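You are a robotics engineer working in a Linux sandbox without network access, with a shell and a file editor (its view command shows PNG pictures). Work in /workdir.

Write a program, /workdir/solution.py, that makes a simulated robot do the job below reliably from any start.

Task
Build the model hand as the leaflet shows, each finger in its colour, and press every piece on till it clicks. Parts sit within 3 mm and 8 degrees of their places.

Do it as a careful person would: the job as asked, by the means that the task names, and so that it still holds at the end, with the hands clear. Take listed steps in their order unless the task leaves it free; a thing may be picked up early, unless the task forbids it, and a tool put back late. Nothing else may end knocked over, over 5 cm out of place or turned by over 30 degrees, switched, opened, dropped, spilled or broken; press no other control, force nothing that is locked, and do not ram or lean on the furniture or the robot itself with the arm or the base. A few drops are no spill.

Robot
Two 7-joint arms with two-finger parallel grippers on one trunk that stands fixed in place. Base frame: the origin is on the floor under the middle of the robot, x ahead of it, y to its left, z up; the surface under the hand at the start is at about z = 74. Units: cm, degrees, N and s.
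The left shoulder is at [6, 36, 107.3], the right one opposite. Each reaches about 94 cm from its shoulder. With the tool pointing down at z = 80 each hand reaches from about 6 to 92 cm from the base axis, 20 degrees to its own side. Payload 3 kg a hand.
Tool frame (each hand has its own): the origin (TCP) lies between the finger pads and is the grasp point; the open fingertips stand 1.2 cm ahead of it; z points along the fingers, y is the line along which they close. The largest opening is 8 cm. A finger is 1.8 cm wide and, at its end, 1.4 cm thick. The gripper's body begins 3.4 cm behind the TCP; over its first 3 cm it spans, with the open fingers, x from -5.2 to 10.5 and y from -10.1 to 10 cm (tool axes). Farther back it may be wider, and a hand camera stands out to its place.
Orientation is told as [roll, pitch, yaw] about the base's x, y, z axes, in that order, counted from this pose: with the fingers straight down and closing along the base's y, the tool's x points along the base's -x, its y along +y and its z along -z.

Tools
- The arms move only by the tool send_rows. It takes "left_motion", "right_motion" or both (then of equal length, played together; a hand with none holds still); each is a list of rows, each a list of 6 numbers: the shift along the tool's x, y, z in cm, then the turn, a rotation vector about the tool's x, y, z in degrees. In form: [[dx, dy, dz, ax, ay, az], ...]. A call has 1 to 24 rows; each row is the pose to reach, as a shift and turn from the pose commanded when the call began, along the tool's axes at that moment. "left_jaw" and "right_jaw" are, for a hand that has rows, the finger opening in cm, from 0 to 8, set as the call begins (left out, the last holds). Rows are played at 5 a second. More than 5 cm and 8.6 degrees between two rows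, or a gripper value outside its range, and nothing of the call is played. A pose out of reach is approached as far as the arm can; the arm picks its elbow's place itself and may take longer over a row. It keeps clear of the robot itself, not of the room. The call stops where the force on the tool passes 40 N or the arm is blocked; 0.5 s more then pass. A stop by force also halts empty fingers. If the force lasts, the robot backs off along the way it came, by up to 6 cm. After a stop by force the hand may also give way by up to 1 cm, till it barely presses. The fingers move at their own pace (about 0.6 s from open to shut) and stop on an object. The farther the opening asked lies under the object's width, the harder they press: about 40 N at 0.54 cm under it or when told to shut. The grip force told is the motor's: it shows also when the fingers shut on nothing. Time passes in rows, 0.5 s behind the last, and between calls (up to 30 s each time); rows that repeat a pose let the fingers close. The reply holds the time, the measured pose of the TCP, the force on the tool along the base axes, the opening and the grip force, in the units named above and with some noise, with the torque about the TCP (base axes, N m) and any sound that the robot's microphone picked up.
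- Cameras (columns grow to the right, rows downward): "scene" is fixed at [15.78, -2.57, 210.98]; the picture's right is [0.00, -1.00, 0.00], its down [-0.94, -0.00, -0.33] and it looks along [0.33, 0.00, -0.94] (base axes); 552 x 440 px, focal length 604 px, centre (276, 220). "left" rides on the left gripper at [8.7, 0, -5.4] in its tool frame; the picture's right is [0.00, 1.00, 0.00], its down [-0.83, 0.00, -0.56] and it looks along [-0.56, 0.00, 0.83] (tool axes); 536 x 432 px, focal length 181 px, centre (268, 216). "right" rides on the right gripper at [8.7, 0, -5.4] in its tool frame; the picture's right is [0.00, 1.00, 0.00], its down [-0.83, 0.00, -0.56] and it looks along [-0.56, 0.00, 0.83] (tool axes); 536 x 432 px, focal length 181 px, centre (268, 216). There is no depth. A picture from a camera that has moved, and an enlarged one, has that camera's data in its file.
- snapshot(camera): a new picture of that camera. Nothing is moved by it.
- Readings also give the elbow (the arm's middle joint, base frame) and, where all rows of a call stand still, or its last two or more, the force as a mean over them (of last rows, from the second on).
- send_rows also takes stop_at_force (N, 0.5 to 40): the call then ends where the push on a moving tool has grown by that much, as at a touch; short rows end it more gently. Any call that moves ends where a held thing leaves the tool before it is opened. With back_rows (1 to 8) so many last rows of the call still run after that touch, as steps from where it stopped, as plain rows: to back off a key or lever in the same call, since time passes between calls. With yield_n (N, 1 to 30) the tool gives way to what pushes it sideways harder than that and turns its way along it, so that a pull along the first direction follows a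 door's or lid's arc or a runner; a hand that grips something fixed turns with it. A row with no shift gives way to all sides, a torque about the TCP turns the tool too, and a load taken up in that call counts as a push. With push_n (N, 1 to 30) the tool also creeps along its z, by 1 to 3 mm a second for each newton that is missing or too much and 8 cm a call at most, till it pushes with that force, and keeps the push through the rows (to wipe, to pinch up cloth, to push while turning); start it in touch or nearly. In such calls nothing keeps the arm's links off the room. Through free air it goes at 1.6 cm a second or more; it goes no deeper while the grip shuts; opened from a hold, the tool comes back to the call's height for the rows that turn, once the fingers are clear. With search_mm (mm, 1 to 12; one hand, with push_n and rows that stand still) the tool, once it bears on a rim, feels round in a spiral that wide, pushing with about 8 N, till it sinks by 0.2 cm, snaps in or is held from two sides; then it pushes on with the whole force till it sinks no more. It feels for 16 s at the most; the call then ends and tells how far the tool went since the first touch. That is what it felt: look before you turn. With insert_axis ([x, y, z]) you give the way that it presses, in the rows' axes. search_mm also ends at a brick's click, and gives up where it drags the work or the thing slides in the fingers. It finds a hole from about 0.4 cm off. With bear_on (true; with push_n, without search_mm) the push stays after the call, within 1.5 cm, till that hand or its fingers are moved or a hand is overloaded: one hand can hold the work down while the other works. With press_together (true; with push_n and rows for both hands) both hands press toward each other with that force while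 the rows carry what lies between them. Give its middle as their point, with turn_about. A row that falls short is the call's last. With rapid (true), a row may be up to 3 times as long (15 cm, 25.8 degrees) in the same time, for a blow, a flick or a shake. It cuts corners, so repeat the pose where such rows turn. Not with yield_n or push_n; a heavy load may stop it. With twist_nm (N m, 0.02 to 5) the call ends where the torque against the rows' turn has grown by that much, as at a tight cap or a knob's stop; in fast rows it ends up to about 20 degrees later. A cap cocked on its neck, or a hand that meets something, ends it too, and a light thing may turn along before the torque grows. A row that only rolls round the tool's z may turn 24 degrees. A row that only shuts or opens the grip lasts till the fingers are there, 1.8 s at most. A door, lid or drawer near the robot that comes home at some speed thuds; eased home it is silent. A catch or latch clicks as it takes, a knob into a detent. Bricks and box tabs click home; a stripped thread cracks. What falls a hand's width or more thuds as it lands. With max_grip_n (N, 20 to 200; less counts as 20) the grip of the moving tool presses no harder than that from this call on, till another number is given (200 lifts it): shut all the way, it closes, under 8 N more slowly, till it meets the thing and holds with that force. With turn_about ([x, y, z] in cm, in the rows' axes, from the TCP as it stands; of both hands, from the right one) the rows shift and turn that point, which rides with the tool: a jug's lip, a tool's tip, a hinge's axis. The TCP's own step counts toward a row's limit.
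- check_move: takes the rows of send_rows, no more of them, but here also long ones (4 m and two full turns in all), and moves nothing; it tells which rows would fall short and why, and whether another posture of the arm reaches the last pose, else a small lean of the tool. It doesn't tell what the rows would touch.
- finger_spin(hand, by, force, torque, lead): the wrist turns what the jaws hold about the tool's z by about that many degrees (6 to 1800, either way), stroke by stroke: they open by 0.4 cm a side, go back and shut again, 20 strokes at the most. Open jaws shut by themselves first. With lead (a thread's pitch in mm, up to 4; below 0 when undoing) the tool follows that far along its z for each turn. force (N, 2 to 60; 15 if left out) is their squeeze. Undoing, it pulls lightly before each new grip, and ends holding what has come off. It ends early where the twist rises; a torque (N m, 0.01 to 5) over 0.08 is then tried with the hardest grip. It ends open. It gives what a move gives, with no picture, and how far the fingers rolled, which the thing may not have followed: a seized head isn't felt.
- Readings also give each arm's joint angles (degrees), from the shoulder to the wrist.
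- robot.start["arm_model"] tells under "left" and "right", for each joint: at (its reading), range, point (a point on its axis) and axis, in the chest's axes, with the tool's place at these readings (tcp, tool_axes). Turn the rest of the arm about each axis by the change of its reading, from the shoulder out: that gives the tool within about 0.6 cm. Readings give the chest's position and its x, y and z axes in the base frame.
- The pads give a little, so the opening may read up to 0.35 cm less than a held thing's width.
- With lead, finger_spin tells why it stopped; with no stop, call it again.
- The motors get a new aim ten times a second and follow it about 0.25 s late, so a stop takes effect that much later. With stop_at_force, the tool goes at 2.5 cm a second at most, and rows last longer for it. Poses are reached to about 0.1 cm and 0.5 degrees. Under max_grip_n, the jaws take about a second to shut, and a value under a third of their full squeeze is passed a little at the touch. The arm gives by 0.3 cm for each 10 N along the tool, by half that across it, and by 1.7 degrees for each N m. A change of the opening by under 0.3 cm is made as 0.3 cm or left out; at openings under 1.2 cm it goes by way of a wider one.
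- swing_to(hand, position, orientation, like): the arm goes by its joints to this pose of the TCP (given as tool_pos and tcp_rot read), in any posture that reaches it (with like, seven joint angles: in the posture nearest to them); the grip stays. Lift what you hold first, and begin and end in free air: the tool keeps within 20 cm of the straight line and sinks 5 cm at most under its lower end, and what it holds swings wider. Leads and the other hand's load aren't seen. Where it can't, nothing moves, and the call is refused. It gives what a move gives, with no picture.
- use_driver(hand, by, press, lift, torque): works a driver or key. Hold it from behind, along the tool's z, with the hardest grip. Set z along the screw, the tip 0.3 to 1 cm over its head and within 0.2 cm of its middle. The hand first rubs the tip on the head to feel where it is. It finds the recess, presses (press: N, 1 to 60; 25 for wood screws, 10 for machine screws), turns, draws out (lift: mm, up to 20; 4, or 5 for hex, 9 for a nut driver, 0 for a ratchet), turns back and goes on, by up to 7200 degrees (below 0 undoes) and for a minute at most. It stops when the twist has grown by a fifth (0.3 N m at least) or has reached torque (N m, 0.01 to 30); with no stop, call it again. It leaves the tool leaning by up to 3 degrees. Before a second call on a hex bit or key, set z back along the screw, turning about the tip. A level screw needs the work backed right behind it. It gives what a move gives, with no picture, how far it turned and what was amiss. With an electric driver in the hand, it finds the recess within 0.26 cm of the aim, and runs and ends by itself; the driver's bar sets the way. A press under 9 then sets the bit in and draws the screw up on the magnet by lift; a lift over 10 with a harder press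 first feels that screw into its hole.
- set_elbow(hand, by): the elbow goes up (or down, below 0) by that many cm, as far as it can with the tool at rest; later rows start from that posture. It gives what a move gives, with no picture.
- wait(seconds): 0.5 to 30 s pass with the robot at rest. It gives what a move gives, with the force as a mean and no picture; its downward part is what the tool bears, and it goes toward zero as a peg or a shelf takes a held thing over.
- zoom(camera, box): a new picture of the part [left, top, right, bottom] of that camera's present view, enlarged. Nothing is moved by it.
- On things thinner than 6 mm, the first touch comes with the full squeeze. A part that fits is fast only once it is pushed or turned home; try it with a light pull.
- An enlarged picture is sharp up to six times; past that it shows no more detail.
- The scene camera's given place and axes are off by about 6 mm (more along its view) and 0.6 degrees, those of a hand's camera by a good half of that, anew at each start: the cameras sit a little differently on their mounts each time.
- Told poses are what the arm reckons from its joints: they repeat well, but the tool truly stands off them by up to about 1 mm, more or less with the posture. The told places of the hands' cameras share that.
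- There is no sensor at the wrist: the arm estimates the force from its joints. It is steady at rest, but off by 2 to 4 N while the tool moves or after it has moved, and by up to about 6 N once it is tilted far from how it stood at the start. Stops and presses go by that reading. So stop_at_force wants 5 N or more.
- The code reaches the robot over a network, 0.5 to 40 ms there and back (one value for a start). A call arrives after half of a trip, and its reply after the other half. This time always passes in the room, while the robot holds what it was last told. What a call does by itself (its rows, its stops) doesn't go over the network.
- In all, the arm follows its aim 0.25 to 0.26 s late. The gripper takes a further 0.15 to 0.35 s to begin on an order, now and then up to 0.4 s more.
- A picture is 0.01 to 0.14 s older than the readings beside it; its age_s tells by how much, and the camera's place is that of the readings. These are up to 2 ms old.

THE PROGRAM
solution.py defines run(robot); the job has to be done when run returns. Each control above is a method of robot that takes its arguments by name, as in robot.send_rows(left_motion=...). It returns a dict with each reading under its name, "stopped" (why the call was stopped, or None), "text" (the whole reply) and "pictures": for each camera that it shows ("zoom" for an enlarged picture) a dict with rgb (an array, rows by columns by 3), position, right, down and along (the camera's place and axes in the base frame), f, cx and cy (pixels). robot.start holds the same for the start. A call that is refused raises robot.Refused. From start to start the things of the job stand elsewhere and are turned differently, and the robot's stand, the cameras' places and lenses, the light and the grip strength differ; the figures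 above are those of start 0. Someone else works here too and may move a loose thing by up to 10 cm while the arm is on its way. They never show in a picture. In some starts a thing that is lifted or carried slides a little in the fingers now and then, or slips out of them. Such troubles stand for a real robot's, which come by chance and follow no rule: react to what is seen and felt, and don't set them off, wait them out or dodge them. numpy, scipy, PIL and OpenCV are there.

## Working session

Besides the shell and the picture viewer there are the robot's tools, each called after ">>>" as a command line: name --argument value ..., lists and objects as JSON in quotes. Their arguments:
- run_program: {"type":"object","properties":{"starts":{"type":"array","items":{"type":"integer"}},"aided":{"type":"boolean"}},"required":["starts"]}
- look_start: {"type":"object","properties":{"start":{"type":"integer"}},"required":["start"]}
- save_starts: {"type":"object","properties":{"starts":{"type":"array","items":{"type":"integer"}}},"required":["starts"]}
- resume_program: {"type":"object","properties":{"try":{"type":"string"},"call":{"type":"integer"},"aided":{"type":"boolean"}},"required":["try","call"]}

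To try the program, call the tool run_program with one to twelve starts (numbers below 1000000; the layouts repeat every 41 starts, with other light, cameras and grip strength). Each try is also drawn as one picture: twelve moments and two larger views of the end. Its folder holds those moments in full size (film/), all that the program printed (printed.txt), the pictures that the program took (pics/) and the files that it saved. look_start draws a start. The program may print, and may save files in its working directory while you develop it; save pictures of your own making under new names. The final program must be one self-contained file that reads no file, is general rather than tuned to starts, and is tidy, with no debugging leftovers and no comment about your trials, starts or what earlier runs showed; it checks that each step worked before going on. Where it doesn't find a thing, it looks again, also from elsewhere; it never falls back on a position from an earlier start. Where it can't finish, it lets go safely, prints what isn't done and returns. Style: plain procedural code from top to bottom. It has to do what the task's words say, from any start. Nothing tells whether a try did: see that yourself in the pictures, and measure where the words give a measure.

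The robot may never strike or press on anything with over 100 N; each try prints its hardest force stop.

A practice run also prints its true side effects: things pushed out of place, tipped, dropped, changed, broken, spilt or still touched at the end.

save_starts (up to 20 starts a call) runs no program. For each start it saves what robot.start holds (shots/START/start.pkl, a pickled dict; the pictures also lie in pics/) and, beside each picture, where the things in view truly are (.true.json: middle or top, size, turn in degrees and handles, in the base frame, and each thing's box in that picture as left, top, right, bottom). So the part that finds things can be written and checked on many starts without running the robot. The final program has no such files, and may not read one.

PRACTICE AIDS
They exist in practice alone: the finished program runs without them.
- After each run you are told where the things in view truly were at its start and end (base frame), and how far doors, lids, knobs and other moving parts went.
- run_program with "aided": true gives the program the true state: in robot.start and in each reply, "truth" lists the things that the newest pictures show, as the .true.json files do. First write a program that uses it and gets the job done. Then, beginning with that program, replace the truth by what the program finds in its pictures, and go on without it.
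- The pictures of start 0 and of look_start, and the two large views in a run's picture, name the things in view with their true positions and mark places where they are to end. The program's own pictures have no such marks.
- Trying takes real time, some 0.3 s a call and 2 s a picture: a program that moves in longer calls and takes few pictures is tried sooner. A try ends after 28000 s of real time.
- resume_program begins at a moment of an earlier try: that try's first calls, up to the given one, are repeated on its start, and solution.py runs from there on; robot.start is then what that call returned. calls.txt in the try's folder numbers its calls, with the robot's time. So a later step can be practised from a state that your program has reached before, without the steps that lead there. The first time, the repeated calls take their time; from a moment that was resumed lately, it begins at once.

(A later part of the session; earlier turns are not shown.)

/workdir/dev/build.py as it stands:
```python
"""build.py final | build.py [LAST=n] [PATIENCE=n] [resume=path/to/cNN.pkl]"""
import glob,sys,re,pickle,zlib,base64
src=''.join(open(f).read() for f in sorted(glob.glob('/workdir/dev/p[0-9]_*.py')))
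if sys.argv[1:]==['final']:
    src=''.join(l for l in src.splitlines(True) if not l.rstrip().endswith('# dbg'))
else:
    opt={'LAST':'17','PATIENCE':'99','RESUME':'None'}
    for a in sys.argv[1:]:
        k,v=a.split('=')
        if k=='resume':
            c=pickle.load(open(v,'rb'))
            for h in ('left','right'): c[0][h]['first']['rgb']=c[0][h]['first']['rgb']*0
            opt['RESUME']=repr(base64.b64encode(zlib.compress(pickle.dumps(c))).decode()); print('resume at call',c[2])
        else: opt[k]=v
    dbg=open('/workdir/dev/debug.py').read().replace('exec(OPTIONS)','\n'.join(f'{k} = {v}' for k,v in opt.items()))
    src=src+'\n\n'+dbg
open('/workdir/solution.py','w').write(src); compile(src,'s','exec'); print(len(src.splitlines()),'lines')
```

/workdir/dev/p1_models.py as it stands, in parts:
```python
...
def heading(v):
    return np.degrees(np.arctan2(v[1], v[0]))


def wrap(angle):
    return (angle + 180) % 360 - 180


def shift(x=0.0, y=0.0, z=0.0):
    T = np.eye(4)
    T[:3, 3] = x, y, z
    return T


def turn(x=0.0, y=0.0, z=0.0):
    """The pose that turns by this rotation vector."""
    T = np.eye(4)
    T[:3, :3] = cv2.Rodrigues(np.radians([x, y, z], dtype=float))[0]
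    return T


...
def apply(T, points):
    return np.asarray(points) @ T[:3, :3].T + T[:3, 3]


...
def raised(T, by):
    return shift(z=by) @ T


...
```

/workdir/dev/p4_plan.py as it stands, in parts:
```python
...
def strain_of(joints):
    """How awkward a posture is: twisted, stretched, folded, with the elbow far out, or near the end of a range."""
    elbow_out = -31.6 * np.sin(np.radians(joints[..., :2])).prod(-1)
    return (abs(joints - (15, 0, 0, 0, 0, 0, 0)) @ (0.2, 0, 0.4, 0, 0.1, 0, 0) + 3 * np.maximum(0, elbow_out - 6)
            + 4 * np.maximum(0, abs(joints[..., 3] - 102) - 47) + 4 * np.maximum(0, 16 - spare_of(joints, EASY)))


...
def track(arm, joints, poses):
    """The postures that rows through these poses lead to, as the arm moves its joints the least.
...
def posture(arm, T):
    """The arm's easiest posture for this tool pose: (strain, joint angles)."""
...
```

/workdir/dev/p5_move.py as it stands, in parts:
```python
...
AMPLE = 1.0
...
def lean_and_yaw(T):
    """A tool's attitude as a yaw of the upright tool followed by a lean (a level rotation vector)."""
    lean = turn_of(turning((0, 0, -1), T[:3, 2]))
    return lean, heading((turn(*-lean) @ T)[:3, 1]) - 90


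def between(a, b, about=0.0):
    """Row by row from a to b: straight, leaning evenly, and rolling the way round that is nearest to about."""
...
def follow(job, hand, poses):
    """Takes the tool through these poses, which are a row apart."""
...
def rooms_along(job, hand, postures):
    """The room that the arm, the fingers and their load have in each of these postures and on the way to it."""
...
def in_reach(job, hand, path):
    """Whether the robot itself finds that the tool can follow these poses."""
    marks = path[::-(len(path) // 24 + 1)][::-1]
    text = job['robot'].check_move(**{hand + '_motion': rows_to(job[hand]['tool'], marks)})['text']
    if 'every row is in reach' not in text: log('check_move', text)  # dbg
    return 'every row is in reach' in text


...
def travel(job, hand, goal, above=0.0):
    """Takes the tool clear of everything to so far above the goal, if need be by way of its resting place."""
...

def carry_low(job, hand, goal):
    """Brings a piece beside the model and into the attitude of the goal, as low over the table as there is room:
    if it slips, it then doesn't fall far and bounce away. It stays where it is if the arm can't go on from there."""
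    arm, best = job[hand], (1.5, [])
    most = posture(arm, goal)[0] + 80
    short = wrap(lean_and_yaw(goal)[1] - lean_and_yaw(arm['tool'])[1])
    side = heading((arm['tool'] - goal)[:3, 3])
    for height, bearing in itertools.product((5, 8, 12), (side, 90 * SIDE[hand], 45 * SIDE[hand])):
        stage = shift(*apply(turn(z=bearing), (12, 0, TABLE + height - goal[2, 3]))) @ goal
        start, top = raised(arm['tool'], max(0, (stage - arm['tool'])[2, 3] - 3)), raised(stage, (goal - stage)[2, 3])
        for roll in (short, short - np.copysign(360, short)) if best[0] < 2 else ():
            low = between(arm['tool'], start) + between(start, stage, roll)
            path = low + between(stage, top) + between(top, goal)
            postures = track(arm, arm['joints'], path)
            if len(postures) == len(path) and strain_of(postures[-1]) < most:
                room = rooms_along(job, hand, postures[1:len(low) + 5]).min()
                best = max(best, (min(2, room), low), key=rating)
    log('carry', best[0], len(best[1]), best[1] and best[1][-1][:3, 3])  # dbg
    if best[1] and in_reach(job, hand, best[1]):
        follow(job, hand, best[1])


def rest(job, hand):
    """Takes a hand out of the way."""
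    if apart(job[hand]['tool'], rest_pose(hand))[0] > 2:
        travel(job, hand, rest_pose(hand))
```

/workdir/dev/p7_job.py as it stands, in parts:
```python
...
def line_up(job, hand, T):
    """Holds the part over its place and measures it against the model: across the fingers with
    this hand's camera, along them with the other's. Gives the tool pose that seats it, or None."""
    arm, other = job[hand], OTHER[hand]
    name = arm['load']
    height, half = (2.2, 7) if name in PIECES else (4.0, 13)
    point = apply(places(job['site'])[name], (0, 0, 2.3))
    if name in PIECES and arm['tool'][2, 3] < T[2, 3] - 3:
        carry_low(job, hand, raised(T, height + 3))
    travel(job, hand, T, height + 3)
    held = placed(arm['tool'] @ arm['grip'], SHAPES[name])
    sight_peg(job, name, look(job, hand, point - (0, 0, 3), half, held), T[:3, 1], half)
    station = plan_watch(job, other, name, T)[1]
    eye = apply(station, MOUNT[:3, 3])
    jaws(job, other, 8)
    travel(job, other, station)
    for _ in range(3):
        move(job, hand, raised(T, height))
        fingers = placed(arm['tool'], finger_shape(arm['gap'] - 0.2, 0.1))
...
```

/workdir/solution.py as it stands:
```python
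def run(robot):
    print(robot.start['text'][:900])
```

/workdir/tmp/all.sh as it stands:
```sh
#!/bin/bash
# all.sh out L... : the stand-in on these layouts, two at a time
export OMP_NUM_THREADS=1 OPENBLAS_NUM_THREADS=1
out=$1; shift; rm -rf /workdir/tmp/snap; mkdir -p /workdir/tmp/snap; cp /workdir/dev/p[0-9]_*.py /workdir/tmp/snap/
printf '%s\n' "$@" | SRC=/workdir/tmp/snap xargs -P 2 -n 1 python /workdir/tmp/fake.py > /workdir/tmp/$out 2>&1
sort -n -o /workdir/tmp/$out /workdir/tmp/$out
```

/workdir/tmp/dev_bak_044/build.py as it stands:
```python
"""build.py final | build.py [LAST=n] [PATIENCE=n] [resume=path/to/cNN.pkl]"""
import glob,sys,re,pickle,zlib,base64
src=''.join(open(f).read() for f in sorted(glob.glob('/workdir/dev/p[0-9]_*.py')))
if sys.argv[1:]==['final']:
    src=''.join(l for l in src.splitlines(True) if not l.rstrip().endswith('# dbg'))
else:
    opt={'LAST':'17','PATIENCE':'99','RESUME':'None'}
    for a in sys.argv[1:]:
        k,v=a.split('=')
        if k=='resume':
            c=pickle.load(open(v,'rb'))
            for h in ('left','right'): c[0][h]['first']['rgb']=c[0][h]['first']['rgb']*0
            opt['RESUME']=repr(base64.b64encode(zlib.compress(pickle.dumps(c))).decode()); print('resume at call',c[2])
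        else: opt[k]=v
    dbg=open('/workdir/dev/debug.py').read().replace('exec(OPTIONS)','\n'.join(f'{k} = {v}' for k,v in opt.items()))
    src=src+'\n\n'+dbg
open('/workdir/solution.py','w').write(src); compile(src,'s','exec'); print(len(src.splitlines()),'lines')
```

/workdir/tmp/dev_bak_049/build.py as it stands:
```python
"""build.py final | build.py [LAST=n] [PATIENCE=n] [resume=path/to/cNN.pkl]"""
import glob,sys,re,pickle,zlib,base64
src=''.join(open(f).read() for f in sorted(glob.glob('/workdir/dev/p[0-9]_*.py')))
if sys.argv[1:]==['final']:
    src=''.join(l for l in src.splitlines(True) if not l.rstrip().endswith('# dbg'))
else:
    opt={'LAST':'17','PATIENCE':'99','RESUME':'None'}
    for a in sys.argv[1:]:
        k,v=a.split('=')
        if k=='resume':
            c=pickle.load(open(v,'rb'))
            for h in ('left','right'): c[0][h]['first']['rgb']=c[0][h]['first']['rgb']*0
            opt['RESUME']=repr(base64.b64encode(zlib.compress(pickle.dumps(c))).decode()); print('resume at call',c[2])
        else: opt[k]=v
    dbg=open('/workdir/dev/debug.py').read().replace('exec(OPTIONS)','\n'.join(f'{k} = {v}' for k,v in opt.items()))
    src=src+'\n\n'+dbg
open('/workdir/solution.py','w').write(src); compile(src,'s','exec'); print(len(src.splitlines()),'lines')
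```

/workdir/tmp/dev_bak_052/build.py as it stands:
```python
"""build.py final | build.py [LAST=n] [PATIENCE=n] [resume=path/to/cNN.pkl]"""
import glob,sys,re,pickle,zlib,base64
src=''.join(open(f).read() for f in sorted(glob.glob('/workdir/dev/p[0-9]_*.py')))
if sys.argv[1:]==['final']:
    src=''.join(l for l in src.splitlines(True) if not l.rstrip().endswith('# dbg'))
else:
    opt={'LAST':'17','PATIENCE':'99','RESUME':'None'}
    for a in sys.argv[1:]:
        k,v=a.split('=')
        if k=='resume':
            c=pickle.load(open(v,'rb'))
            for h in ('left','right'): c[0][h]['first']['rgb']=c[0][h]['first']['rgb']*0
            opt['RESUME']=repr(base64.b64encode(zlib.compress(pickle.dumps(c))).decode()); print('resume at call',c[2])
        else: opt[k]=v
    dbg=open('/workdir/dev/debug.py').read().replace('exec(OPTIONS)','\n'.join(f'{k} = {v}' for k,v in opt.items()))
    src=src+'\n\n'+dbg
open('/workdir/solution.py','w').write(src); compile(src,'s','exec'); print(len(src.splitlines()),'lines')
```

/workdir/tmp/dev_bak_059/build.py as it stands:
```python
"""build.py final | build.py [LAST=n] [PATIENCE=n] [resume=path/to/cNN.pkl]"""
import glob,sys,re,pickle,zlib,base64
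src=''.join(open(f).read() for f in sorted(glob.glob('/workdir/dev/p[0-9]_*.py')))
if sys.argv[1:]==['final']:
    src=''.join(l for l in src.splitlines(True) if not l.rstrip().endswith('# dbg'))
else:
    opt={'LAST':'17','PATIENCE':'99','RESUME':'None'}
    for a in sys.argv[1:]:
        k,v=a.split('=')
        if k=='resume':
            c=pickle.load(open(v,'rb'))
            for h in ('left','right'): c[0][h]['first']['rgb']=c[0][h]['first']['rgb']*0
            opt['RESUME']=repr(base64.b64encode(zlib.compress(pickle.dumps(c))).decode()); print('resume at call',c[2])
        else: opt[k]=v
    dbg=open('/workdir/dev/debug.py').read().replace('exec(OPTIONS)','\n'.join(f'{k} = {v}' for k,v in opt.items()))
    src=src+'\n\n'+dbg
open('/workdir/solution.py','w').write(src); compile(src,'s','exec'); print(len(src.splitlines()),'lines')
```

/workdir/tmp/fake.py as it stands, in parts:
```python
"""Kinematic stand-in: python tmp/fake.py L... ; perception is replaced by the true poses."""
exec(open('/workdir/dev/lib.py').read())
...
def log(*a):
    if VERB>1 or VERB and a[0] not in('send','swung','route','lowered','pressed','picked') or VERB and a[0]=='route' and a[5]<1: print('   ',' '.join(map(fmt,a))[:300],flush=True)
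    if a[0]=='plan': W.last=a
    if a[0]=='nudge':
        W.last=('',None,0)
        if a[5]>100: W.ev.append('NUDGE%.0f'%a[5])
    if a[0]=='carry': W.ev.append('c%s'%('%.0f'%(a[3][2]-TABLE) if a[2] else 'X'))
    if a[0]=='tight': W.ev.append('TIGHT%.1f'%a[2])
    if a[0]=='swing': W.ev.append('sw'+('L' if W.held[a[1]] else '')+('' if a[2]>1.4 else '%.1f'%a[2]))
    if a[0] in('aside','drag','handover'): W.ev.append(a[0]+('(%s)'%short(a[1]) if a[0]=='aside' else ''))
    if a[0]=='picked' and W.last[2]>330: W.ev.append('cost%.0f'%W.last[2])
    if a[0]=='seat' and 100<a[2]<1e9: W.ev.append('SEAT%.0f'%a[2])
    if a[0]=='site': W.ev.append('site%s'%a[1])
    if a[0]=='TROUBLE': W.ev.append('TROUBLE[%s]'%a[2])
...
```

```bash
cd /workdir; python - <<'E'
import re
s=open('dev/p5_move.py').read()
a=s.index('def carry_low'); b=s.index('def rest(job, hand):')
s=s[:a]+'''def carry_low(job, hand, goal):
    """Takes a piece to a goal over the model, low over the table till it is beside that: if it slips,
    it then doesn't fall far and bounce away. Nothing moves if there is no such way."""
    arm, start = job[hand], job[hand]['tool']
    (lean, yaw), most = lean_and_yaw(goal), posture(arm, goal)[0] + 80
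    short = wrap(yaw - lean_and_yaw(start)[1])
    bearings = heading((start - goal)[:3, 3]), 90 * SIDE[hand], 50 * SIDE[hand]
    for height, bearing, roll in itertools.product((4.5, 6.5, 9), bearings, (short, short - np.copysign(360, short))):
        beside = goal[:3, 3] + apply(turn(z=bearing), (15, 0, 0))
        stage = shift(*beside[:2], TABLE + height) @ turn(*(lean * height / 13)) @ turn(z=yaw) @ DOWN
        lifted = raised(start, max(0, (stage - start)[2, 3] - 1))
        low = between(start, lifted)[:3 * (lifted[2, 3] > start[2, 3])] + between(lifted, stage, roll)
        for over in (0, 3):
            top = shift(*(beside - goal[:3, 3]) * 0.8) @ raised(goal, over)
            path = low + between(stage, top) + between(top, raised(goal, over)) + [goal]
            postures = track(arm, arm['joints'], path)
            if len(postures) < len(path) or strain_of(postures[-1]) > most:
                break
            if rooms_along(job, hand, postures[:-1]).min() > AMPLE and in_reach(job, hand, path):
                log('carry', height, len(low), stage[:3, 3], len(path), over)  # dbg
                follow(job, hand, path)
                return
    log('carry', 0, 0)  # dbg


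'''+s[b:]
s=s.replace("between(start, lifted)[:3 * (lifted[2, 3] > start[2, 3])] + ","between(start, lifted) + ")
open('dev/p5_move.py','w').write(s)
s=open('dev/p7_job.py').read()
a='''        carry_low(job, hand, raised(T, height + 3))
    travel(job, hand, T, height + 3)
'''
assert a in s
s=s.replace('''    if name in PIECES and arm['tool'][2, 3] < T[2, 3] - 3:
'''+a,'''    if not (name in PIECES and arm['tool'][2, 3] < T[2, 3] - 3 and carry_low(job, hand, raised(T, height + 3))):
        travel(job, hand, T, height + 3)
''')
open('dev/p7_job.py','w').write(s)
s=open('dev/p5_move.py').read()
s=s.replace('''                follow(job, hand, path)
                return
    log('carry', 0, 0)  # dbg
''','''                follow(job, hand, path)
                return True
    log('carry', 0, 0)  # dbg
    return False
''').replace("bounce away. Nothing moves if there is no such way.","bounce away. False if there is no such way.")
open('dev/p5_move.py','w').write(s)
s=open('tmp/fake.py').read()
s=s.replace("'%.0f'%(a[3][2]-TABLE) if a[2] else 'X'","'%.0f:%d/%d'%(a[1],a[2],a[4]) if a[2] else 'X'")
open('tmp/fake.py','w').write(s)
E
export OMP_NUM_THREADS=1; (timeout 200 python tmp/fake.py 9 > tmp/o1.txt 2>&1 &); timeout 200 python tmp/fake.py 27 2>&1 | cut -c1-900; sleep 3; cat tmp/o1.txt
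```

```text
27 built 15 55s | stand:site[48. -4.] | palm:drag,handover,aside(palm),handover | rk:aside(rk),cX,swL | rt:aside(rt),swL,cX,swL | ok:c4:9/20 | yk:c6:17/26 | gk:c4:14/25 | bk:c6:18/28 | om:c4:46/57 | ym:c6:13/24 | gm:c4:23/34 | bm:c6:33/43 | ot:c6:46/56 | yt:aside(yt),c4:10/21 | gt:c6:24/35 | bt:aside(bt),c4:16/27 | last check:sw
```

```bash
cd /workdir; python - <<'E'
import pickle
c=list(pickle.load(open('runs/060_start800/c01.pkl','rb'))); del c[0]['things']['palm']; c[2]=86
pickle.dump(tuple(c),open('tmp/r800.pkl','wb'))
E
python dev/build.py LAST=6 PATIENCE=4 resume=tmp/r800.pkl; (nohup bash tmp/all.sh A.txt 0 3 6 12 15 18 21 24 30 33 36 39 > /dev/null 2>&1 &)
```

```text
resume at call 86
2156 lines
```

>>> resume_program --try "059_start800" --call 86 --aided true

```text
start 800: the program ran to its end; ended at 522 s after 278 calls; force stops 0; side effects: none; picture: runs/064_start800/film.png
truly, at the start (base frame, cm): wrist stand middle [67.5, -2.9, 77.8], turned -93.0 degrees; printed palm middle [88.3, -16.4, 75.6], turned -19.0 degrees; red knuckle joint middle [67.4, 10.4, 75.0], turned -44.0 degrees; red finger tip middle [80.0, 6.9, 74.9], turned -139.0 degrees; orange knuckle joint middle [82.4, 17.1, 74.9], turned -35.0 degrees; orange finger joint middle [54.4, 3.3, 74.9], turned -24.0 degrees; orange finger tip middle [78.3, 34.9, 74.8], turned 77.0 degrees; yellow knuckle joint middle [74.4, -13.7, 75.0], turned 46.0 degrees; yellow finger joint middle [56.7, 7.2, 74.9], turned -28.0 degrees; yellow finger tip middle [76.6, -32.5, 74.8], turned 123.0 degrees; green knuckle joint middle [76.5, -1.5, 74.9], turned 2.0 degrees; green finger joint middle [81.7, -5.2, 74.9], turned 129.0 degrees; green finger tip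 middle [58.8, 28.7, 74.8], turned -141.0 degrees; blue knuckle joint middle [67.9, -35.6, 74.9], turned -151.0 degrees; blue finger joint middle [57.7, -9.6, 74.8], turned 104.0 degrees; blue finger tip middle [76.4, -8.7, 74.7], turned -55.0 degrees
truly, at the end (base frame, cm): wrist stand middle [48.2, -10.0, 77.8], turned 0.0 degrees; printed palm middle [46.5, -10.0, 85.0], turned 0.0 degrees; red knuckle joint middle [41.4, -10.0, 85.8], turned 95.0 degrees; red finger tip middle [41.4, -10.0, 88.3], turned 60.0 degrees; orange knuckle joint middle [44.7, -10.0, 90.8], turned -86.0 degrees; orange finger joint middle [54.4, 3.3, 74.9], turned -24.0 degrees; orange finger tip middle [78.3, 34.9, 74.8], turned 77.0 degrees; yellow knuckle joint middle [47.0, -10.0, 91.3], turned -122.0 degrees; yellow finger joint middle [56.7, 7.2, 74.9], turned -28.0 degrees; yellow finger tip middle [76.6, -32.5, 74.8], turned 123.0 degrees; green knuckle joint middle [76.5, -1.5, 74.9], turned 2.0 degrees; green finger joint middle [81.7, -5.2, 74.9], turned 129.0 degrees; green finger tip middle [58.8, 28.7, 74.8], turned -141.0 degrees; blue knuckle joint middle [67.9, -35.6, 74.9], turned -151.0 degrees; blue finger joint middle [50.4, -26.4, 74.9], turned -7.0 degrees; blue finger tip middle [76.4, -8.7, 74.7], turned -55.0 degrees
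The model hand is built.
```

```bash
cd /workdir; grep -v " share \| sight \| s (\| palm (\| lowered " runs/064_start800/log.txt | cut -c1-250 | sed -n '8,42p'; grep "carry\|TROUBLE\|check_move\|tight\|swing" runs/064_start800/log.txt | cut -c1-200; cut -c1-700 tmp/A.txt
```

```text
100 t150 r26 send left 15 {} [ 54.06  34.07 107.06] off [0.11 0.44] 8.01 [  13  -11  -10  131   -2   60 -106] ()
100 t150 r26 route right roll 70 room 2 z 105 1 ok
102 t154 r29 send right 13 {} [ 50.95 -30.02 104.7 ] off [0.03 0.24] 0.00 [  26  -22  -18  149  -14   39 -162] ()
103 t155 r30 send right 1 {right_jaw:8.00} [ 50.95 -30.02 104.71] off [0.01 0.  ] 7.98 [  26  -22  -18  149  -14   39 -162] ()
106 t155 r35 route right roll 0 room 2 z 103 1 ok
108 t157 r37 send right 6 {} [ 67.86 -28.94 102.73] off [0.07 0.22] 7.98 [  25    6  -20  132  -10    9 -164] ()
111 t157 r55 surveyed {near:26.50 left:63.50 right:-57.00} ((leaflet [87.  14.  77.8] 0 0) (long board [68.49 23.71 77.8 ] 90 0) (short board [ 66.72 -22.32  77.8 ] 85 0) (rack [ 81.5  -19.98  77.8 ] 90 0) (rt [80.    6.93 74.97] 220 90 err [-0.    0
111 t157 r55 plan palm inf None
111 t157 r55 route right roll 12 room 2 z 89 1 ok
113 t169 r66 send right 6 {} [ 81.25 -24.55  89.27] off [0.08 0.15] 7.98 [   6   40    3  101    3    5 -187] ()
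114 t169 r67 route right roll 0 room 2 z 86 1 ok
116 t170 r68 send right 3 {} [ 80.24 -19.7   86.18] off [0.04 0.28] 7.98 [  14   44   -1  100    2    2 -180] ()
117 t170 r70 inspected palm 0.91 [0.06 0.08] ((palm [ 97.65 -16.91  75.2 ] -15 90 err [ 0.05 -0.01 -0.  ] -15.00 90))
117 t170 r71 plan palm inf None
117 t170 r71 slide 81.00 [-12. -18.   0.] 19 23 (1 1 1 1 1 1 1 1 1 1 1 1 1 1 1 1 1 1 1)
117 t170 r71 drag ([ 92.46 -13.85  77.88] [ 80.46 -31.85  77.88] (-169 -45) 19)
118 t173 r74 send right 1 {right_jaw:0.00} [ 80.24 -19.72  86.19] off [0.02 0.  ] 0.00 [  14   44   -1  100    2    2 -180] ()
118 t173 r74 route right roll 0 room 2 z 85 1 ok
120 t174 r76 send right 5 {} [ 92.49 -13.81  84.89] off [0.05 0.39] 0.00 [  18   72   -6   55    4    9 -177] ()
121 t175 r77 send right 3 {} [ 92.44 -13.95  79.84] off [0.1  0.39] 0.00 [  17   80   -6   47    3    8 -176] ()
122 t177 r80 send right 3 {stop_at_force:7} [ 92.56 -13.74  77.87] off [0.61 0.73] 0.00 [  17   86   -6   38    2   10 -175] (stopped in row 3 (right hand): the force on the tool changed by as much as was asked; the commanded pose now lies on the row
123 t182 r90 send right 20 {push_n:10 insert_axis:(-0.71 -0.01 0.70)} [ 80.59 -31.66  77.88] off [0.09 0.  ] 0.00 [  -7   57    8  100  -14  -21 -182] ()
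124 t183 r91 send right 3 {} [ 80.42 -31.77  81.25] off [0.66 0.51] 0.00 [  -8   52    9  103  -15  -19 -180] ()
124 t183 r91 route right roll -82 room 2 z 81 1 ok
126 t187 r95 send right 18 {} [ 54.01 -33.94 107.09] off [0.11 0.14] 0.00 [  -6  -12    8  132    2   60 -109] ()
126 t187 r95 route left roll -70 room 2 z 104 1 ok
128 t190 r98 send left 13 {} [ 49.64  11.96 104.11] off [0.08 0.2 ] 8.01 [  28  -13    2  143  -16   34 -137] ()
131 t190 r103 route left roll 0 room 2 z 103 1 ok
133 t192 r105 send left 8 {} [ 75.82  16.   102.74] off [0.01 0.19] 8.01 [  18   22   -3  107  -24   20 -144] ()
136 t192 r109 route left roll 70 room 2 z 103 1 ok
138 t196 r113 send left 15 {} [ 54.    34.03 107.06] off [0.06 0.3 ] 8.01 [   8  -11   -5  131   -1   60 -106] ()
138 t196 r113 route right roll 70 room 2 z 104 1 ok
140 t199 r116 send right 13 {} [ 49.64 -12.02 104.15] off [0.06 0.22] 0.00 [  12  -14   19  143   -9   34 -142] ()
141 t200 r118 send right 1 {right_jaw:8.00} [ 49.6  -12.02 104.11] off [0.06 0.42] 7.98 [  11  -14   19  144  -10   33 -142] ()
144 t200 r122 route right roll 0 room 2 z 103 1 ok
214 t308 r283 carry 0 0
250 t358 r352 carry 0 0
286 t400 r414 carry 6.50 15 [54.43  2.14 80.5 ] 24 0
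305 t430 r461 swing right 1.50 [ 74.57 -12.58  81.65] ([   5   10    0  135    0   35 -133] [  5  10   0 135   0  35 -86] [-16  11  21 135  -7  35 -81])
345 t486 r532 carry 4.50 47 [ 57.42 -21.36  78.5 ] 57 0
0 built 15 64s | stand:site[48. -2.] | palm:drag,sw,handover | rk:cX | rt:aside(rt),sw,cX | ok:sw,c6:9/18 | yk:c6:27/37 | gk:c4:16/27 | bk:aside(bk),c4:14/24 | om:c9:44/54 | ym:SEAT134,c4:12/23 | gm:cost386,aside(gm),sw,c6:47/57 | bm:c4:22/32 | ot:sw,c6:46/56 | yt:c4:9/20 | gt:c6:12/22 | bt:c4:10/22 | last check:sw
3 built 15 119s | stand:site[46. 10.] | palm:drag,handover | rk:aside(rk),cX,swL | rt:aside(rt),cX | ok:aside(ok),c4:11/22 | yk:aside(yk),cX,swL | gk:c4:41/52 | bk:c4:16/27 | om:sw,cX | ym:sw,c4:10/21 | gm:aside(gm),c4:11/21 | bm:cost397,aside(bm),c6:18/28 | ot:c6:28/39 | yt:sw,c4:46/58 | gt:sw,c4:10/20 | bt:c4:20/32
6 built 15 52s | stand:site[48. -4.] | palm:handover | rk:cX | rt:sw,c6:11/20 | ok:c6:33/42 | yk:c4:45/55 | gk:c6:14/24 | bk:c4:15/25,sw | om:aside(om),sw,c4:23/35 | ym:c6:34/43 | gm:c4:10/21 | bm:c4:40/50 | ot:sw,aside(ot),cX | yt:c4:38/49 | gt:c4:22/33 | bt:cX
12 built 15 71s | stand:site[48.  0.] | palm:drag,drag,handover | rk:cX | rt:aside(rt),cX,swL | ok:sw,c4:13/23 | yk:sw,aside(yk),c4:15/25 | gk:sw,c6:25/35 | bk:c9:28/37 | om:c9:24/34 | ym:sw,c4:45/56 | gm:c4:13/24 | bm:c6:36/46 | ot:c6:16/27 | yt:c4:25/37 | gt:sw,cX | bt:sw,c9:17/27 | last check:sw
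15 built 15 88s | stand:site[48.  2.] | palm:cost344,handover,sw | rk:cX | rt:aside(rt),cX,swL | ok:cX | yk:sw,c6:46/55 | gk:c6:45/54 | bk:TROUBLE[the right hand didn't get there: out of reach],c4:17/29 | om:c4:22/33 | ym:c4:23/34 | gm:SEAT112,c4:14/25 | bm:c4:52/61 | ot:aside(ot),c4:45/55 | yt:sw,c4:12/24 | gt:c4:34/45 | bt:aside(bt),swL,c4:11/22
18 built 15 105s | stand:site[48.  0.] | rk:sw,sw,cX,swL | rt:aside(rt),cX,swL | ok:sw,c4:40/50 | yk:sw,c4:9/21 | gk:sw,c4:53/64 | bk:c6:48/58 | om:aside(om),cX | ym:sw,aside(ym),c4:15/26 | gm:c4:8/19 | bm:aside(bm),c4:14/25 | ot:aside(ot),sw,cX,swL | yt:sw,c4:26/37 | gt:c6:47/58 | bt:aside(bt),c4:11/21
21 built 15 108s | stand:site[ 48. -10.],cost370,aside(yk),aside(bm) | palm:drag,handover | rk:cX,swL | rt:c6:22/32 | ok:c6:16/26 | yk:sw,c4:11/22 | gk:c6:43/53 | bk:c4:16/26 | om:aside(om),cX | ym:c4:14/25 | gm:aside(gm),c4:11/22 | bm:c4:17/27 | ot:sw,aside(ot),cX | yt:c4:23/34 | gt:c4:50/61 | bt:sw,cX
24 built 15 103s | stand:site[42. -6.] | palm:handover,sw | rk:aside(rk),cX,swL | rt:aside(rt),cX | ok:sw,aside(ok),cX | yk:sw,c6:16/26 | gk:sw,c4:17/28 | bk:aside(bk),c4:46/55 | om:aside(om),cX,swL | ym:c4:34/45 | gm:aside(gm),sw,c4:9/19 | bm:c6:26/36 | ot:cX | yt:c4:11/23 | gt:cX | bt:aside(bt),c4:41/52 | last check:sw
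30 built 15 86s | stand:site[ 48. -10.],aside(rk) | rk:cX,swL | rt:cX | ok:c6:32/41 | yk:sw,c4:13/25 | gk:c6:9/18 | bk:cost417,SEAT497,aside(bk),c6:43/53 | om:cX | ym:sw,c4:46/57 | gm:c4:23/33 | bm:c6:38/48 | ot:c4:20/31 | yt:sw,c4:9/20 | gt:sw,c9:34/44 | bt:cX | last check:sw
33 built 15 71s | stand:site[48. -8.] | palm:handover | rk:aside(rk),cX | rt:sw,cX | ok:sw,c6:29/38 | yk:c4:34/44 | gk:c6:54/64 | bk:aside(bk),c4:18/29 | om:c6:49/59 | ym:c4:11/22 | gm:c4:53/64 | bm:aside(bm),c4:15/25 | ot:c4:43/54 | yt:c4:44/55 | gt:c9:16/26 | bt:sw,c4:15/26 | last check:sw
36 built 15 99s | stand:site[ 48. -10.] | palm:cost454,aside(palm) | rk:aside(rk),sw,cX,swL | rt:sw,aside(rt),swL,sw,cX | ok:sw,c6:35/43 | yk:c6:20/29 | gk:aside(gk),c4:10/21 | bk:sw,c4:54/64 | om:sw,cost372,aside(om),sw,cX | ym:aside(ym),c4:10/21 | gm:aside(gm),c6:43/53 | bm:c6:25/35 | ot:c4:18/29 | yt:sw,sw,c4:10/21 | gt:sw,aside(gt),c4:48/59 | bt:c4:38/49
39 built 15 68s | stand:sw,site[ 43. -10.] | palm:drag,handover | rk:cX | rt:aside(rt),sw,cX,swL | ok:sw,cX | yk:c9:33/42 | gk:c6:20/29 | bk:c6:25/35 | om:c9:30/40 | ym:c6:12/22 | gm:c4:11/22 | bm:c4:12/23 | ot:c6:33/43 | yt:c4:23/34 | gt:c6:16/26 | bt:sw,aside(bt),c4:49/60
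```

```bash
cd /workdir; python dev/build.py final; awk 'length>120' solution.py | wc -l; grep -n "dbg\|log(\|keep(\|pickle" solution.py | grep -v "np.log" | head; python -m pyflakes solution.py 2>&1 | head -5; cp solution.py tmp/solution_065.py; cp -r dev tmp/dev_bak_065; sed -n '/^def carry_low/,/^def rest/p' solution.py
```

```text
2022 lines
0
python3.13: No module named pyflakes
def carry_low(job, hand, goal):
    """Takes a piece to a goal over the model, low over the table till it is beside that: if it slips,
    it then doesn't fall far and bounce away. False if there is no such way."""
    arm, start = job[hand], job[hand]['tool']
    (lean, yaw), most = lean_and_yaw(goal), posture(arm, goal)[0] + 80
    short = wrap(yaw - lean_and_yaw(start)[1])
    bearings = heading((start - goal)[:3, 3]), 90 * SIDE[hand], 50 * SIDE[hand]
    for height, bearing, roll in itertools.product((4.5, 6.5, 9), bearings, (short, short - np.copysign(360, short))):
        beside = goal[:3, 3] + apply(turn(z=bearing), (15, 0, 0))
        stage = shift(*beside[:2], TABLE + height) @ turn(*(lean * height / 13)) @ turn(z=yaw) @ DOWN
        lifted = raised(start, max(0, (stage - start)[2, 3] - 1))
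        low = between(start, lifted) + between(lifted, stage, roll)
        for over in (0, 3):
            top = shift(*(beside - goal[:3, 3]) * 0.8) @ raised(goal, over)
            path = low + between(stage, top) + between(top, raised(goal, over)) + [goal]
            postures = track(arm, arm['joints'], path)
            if len(postures) < len(path) or strain_of(postures[-1]) > most:
                break
            if rooms_along(job, hand, postures[:-1]).min() > AMPLE and in_reach(job, hand, path):
                follow(job, hand, path)
                return True
    return False


def rest(job, hand):
```

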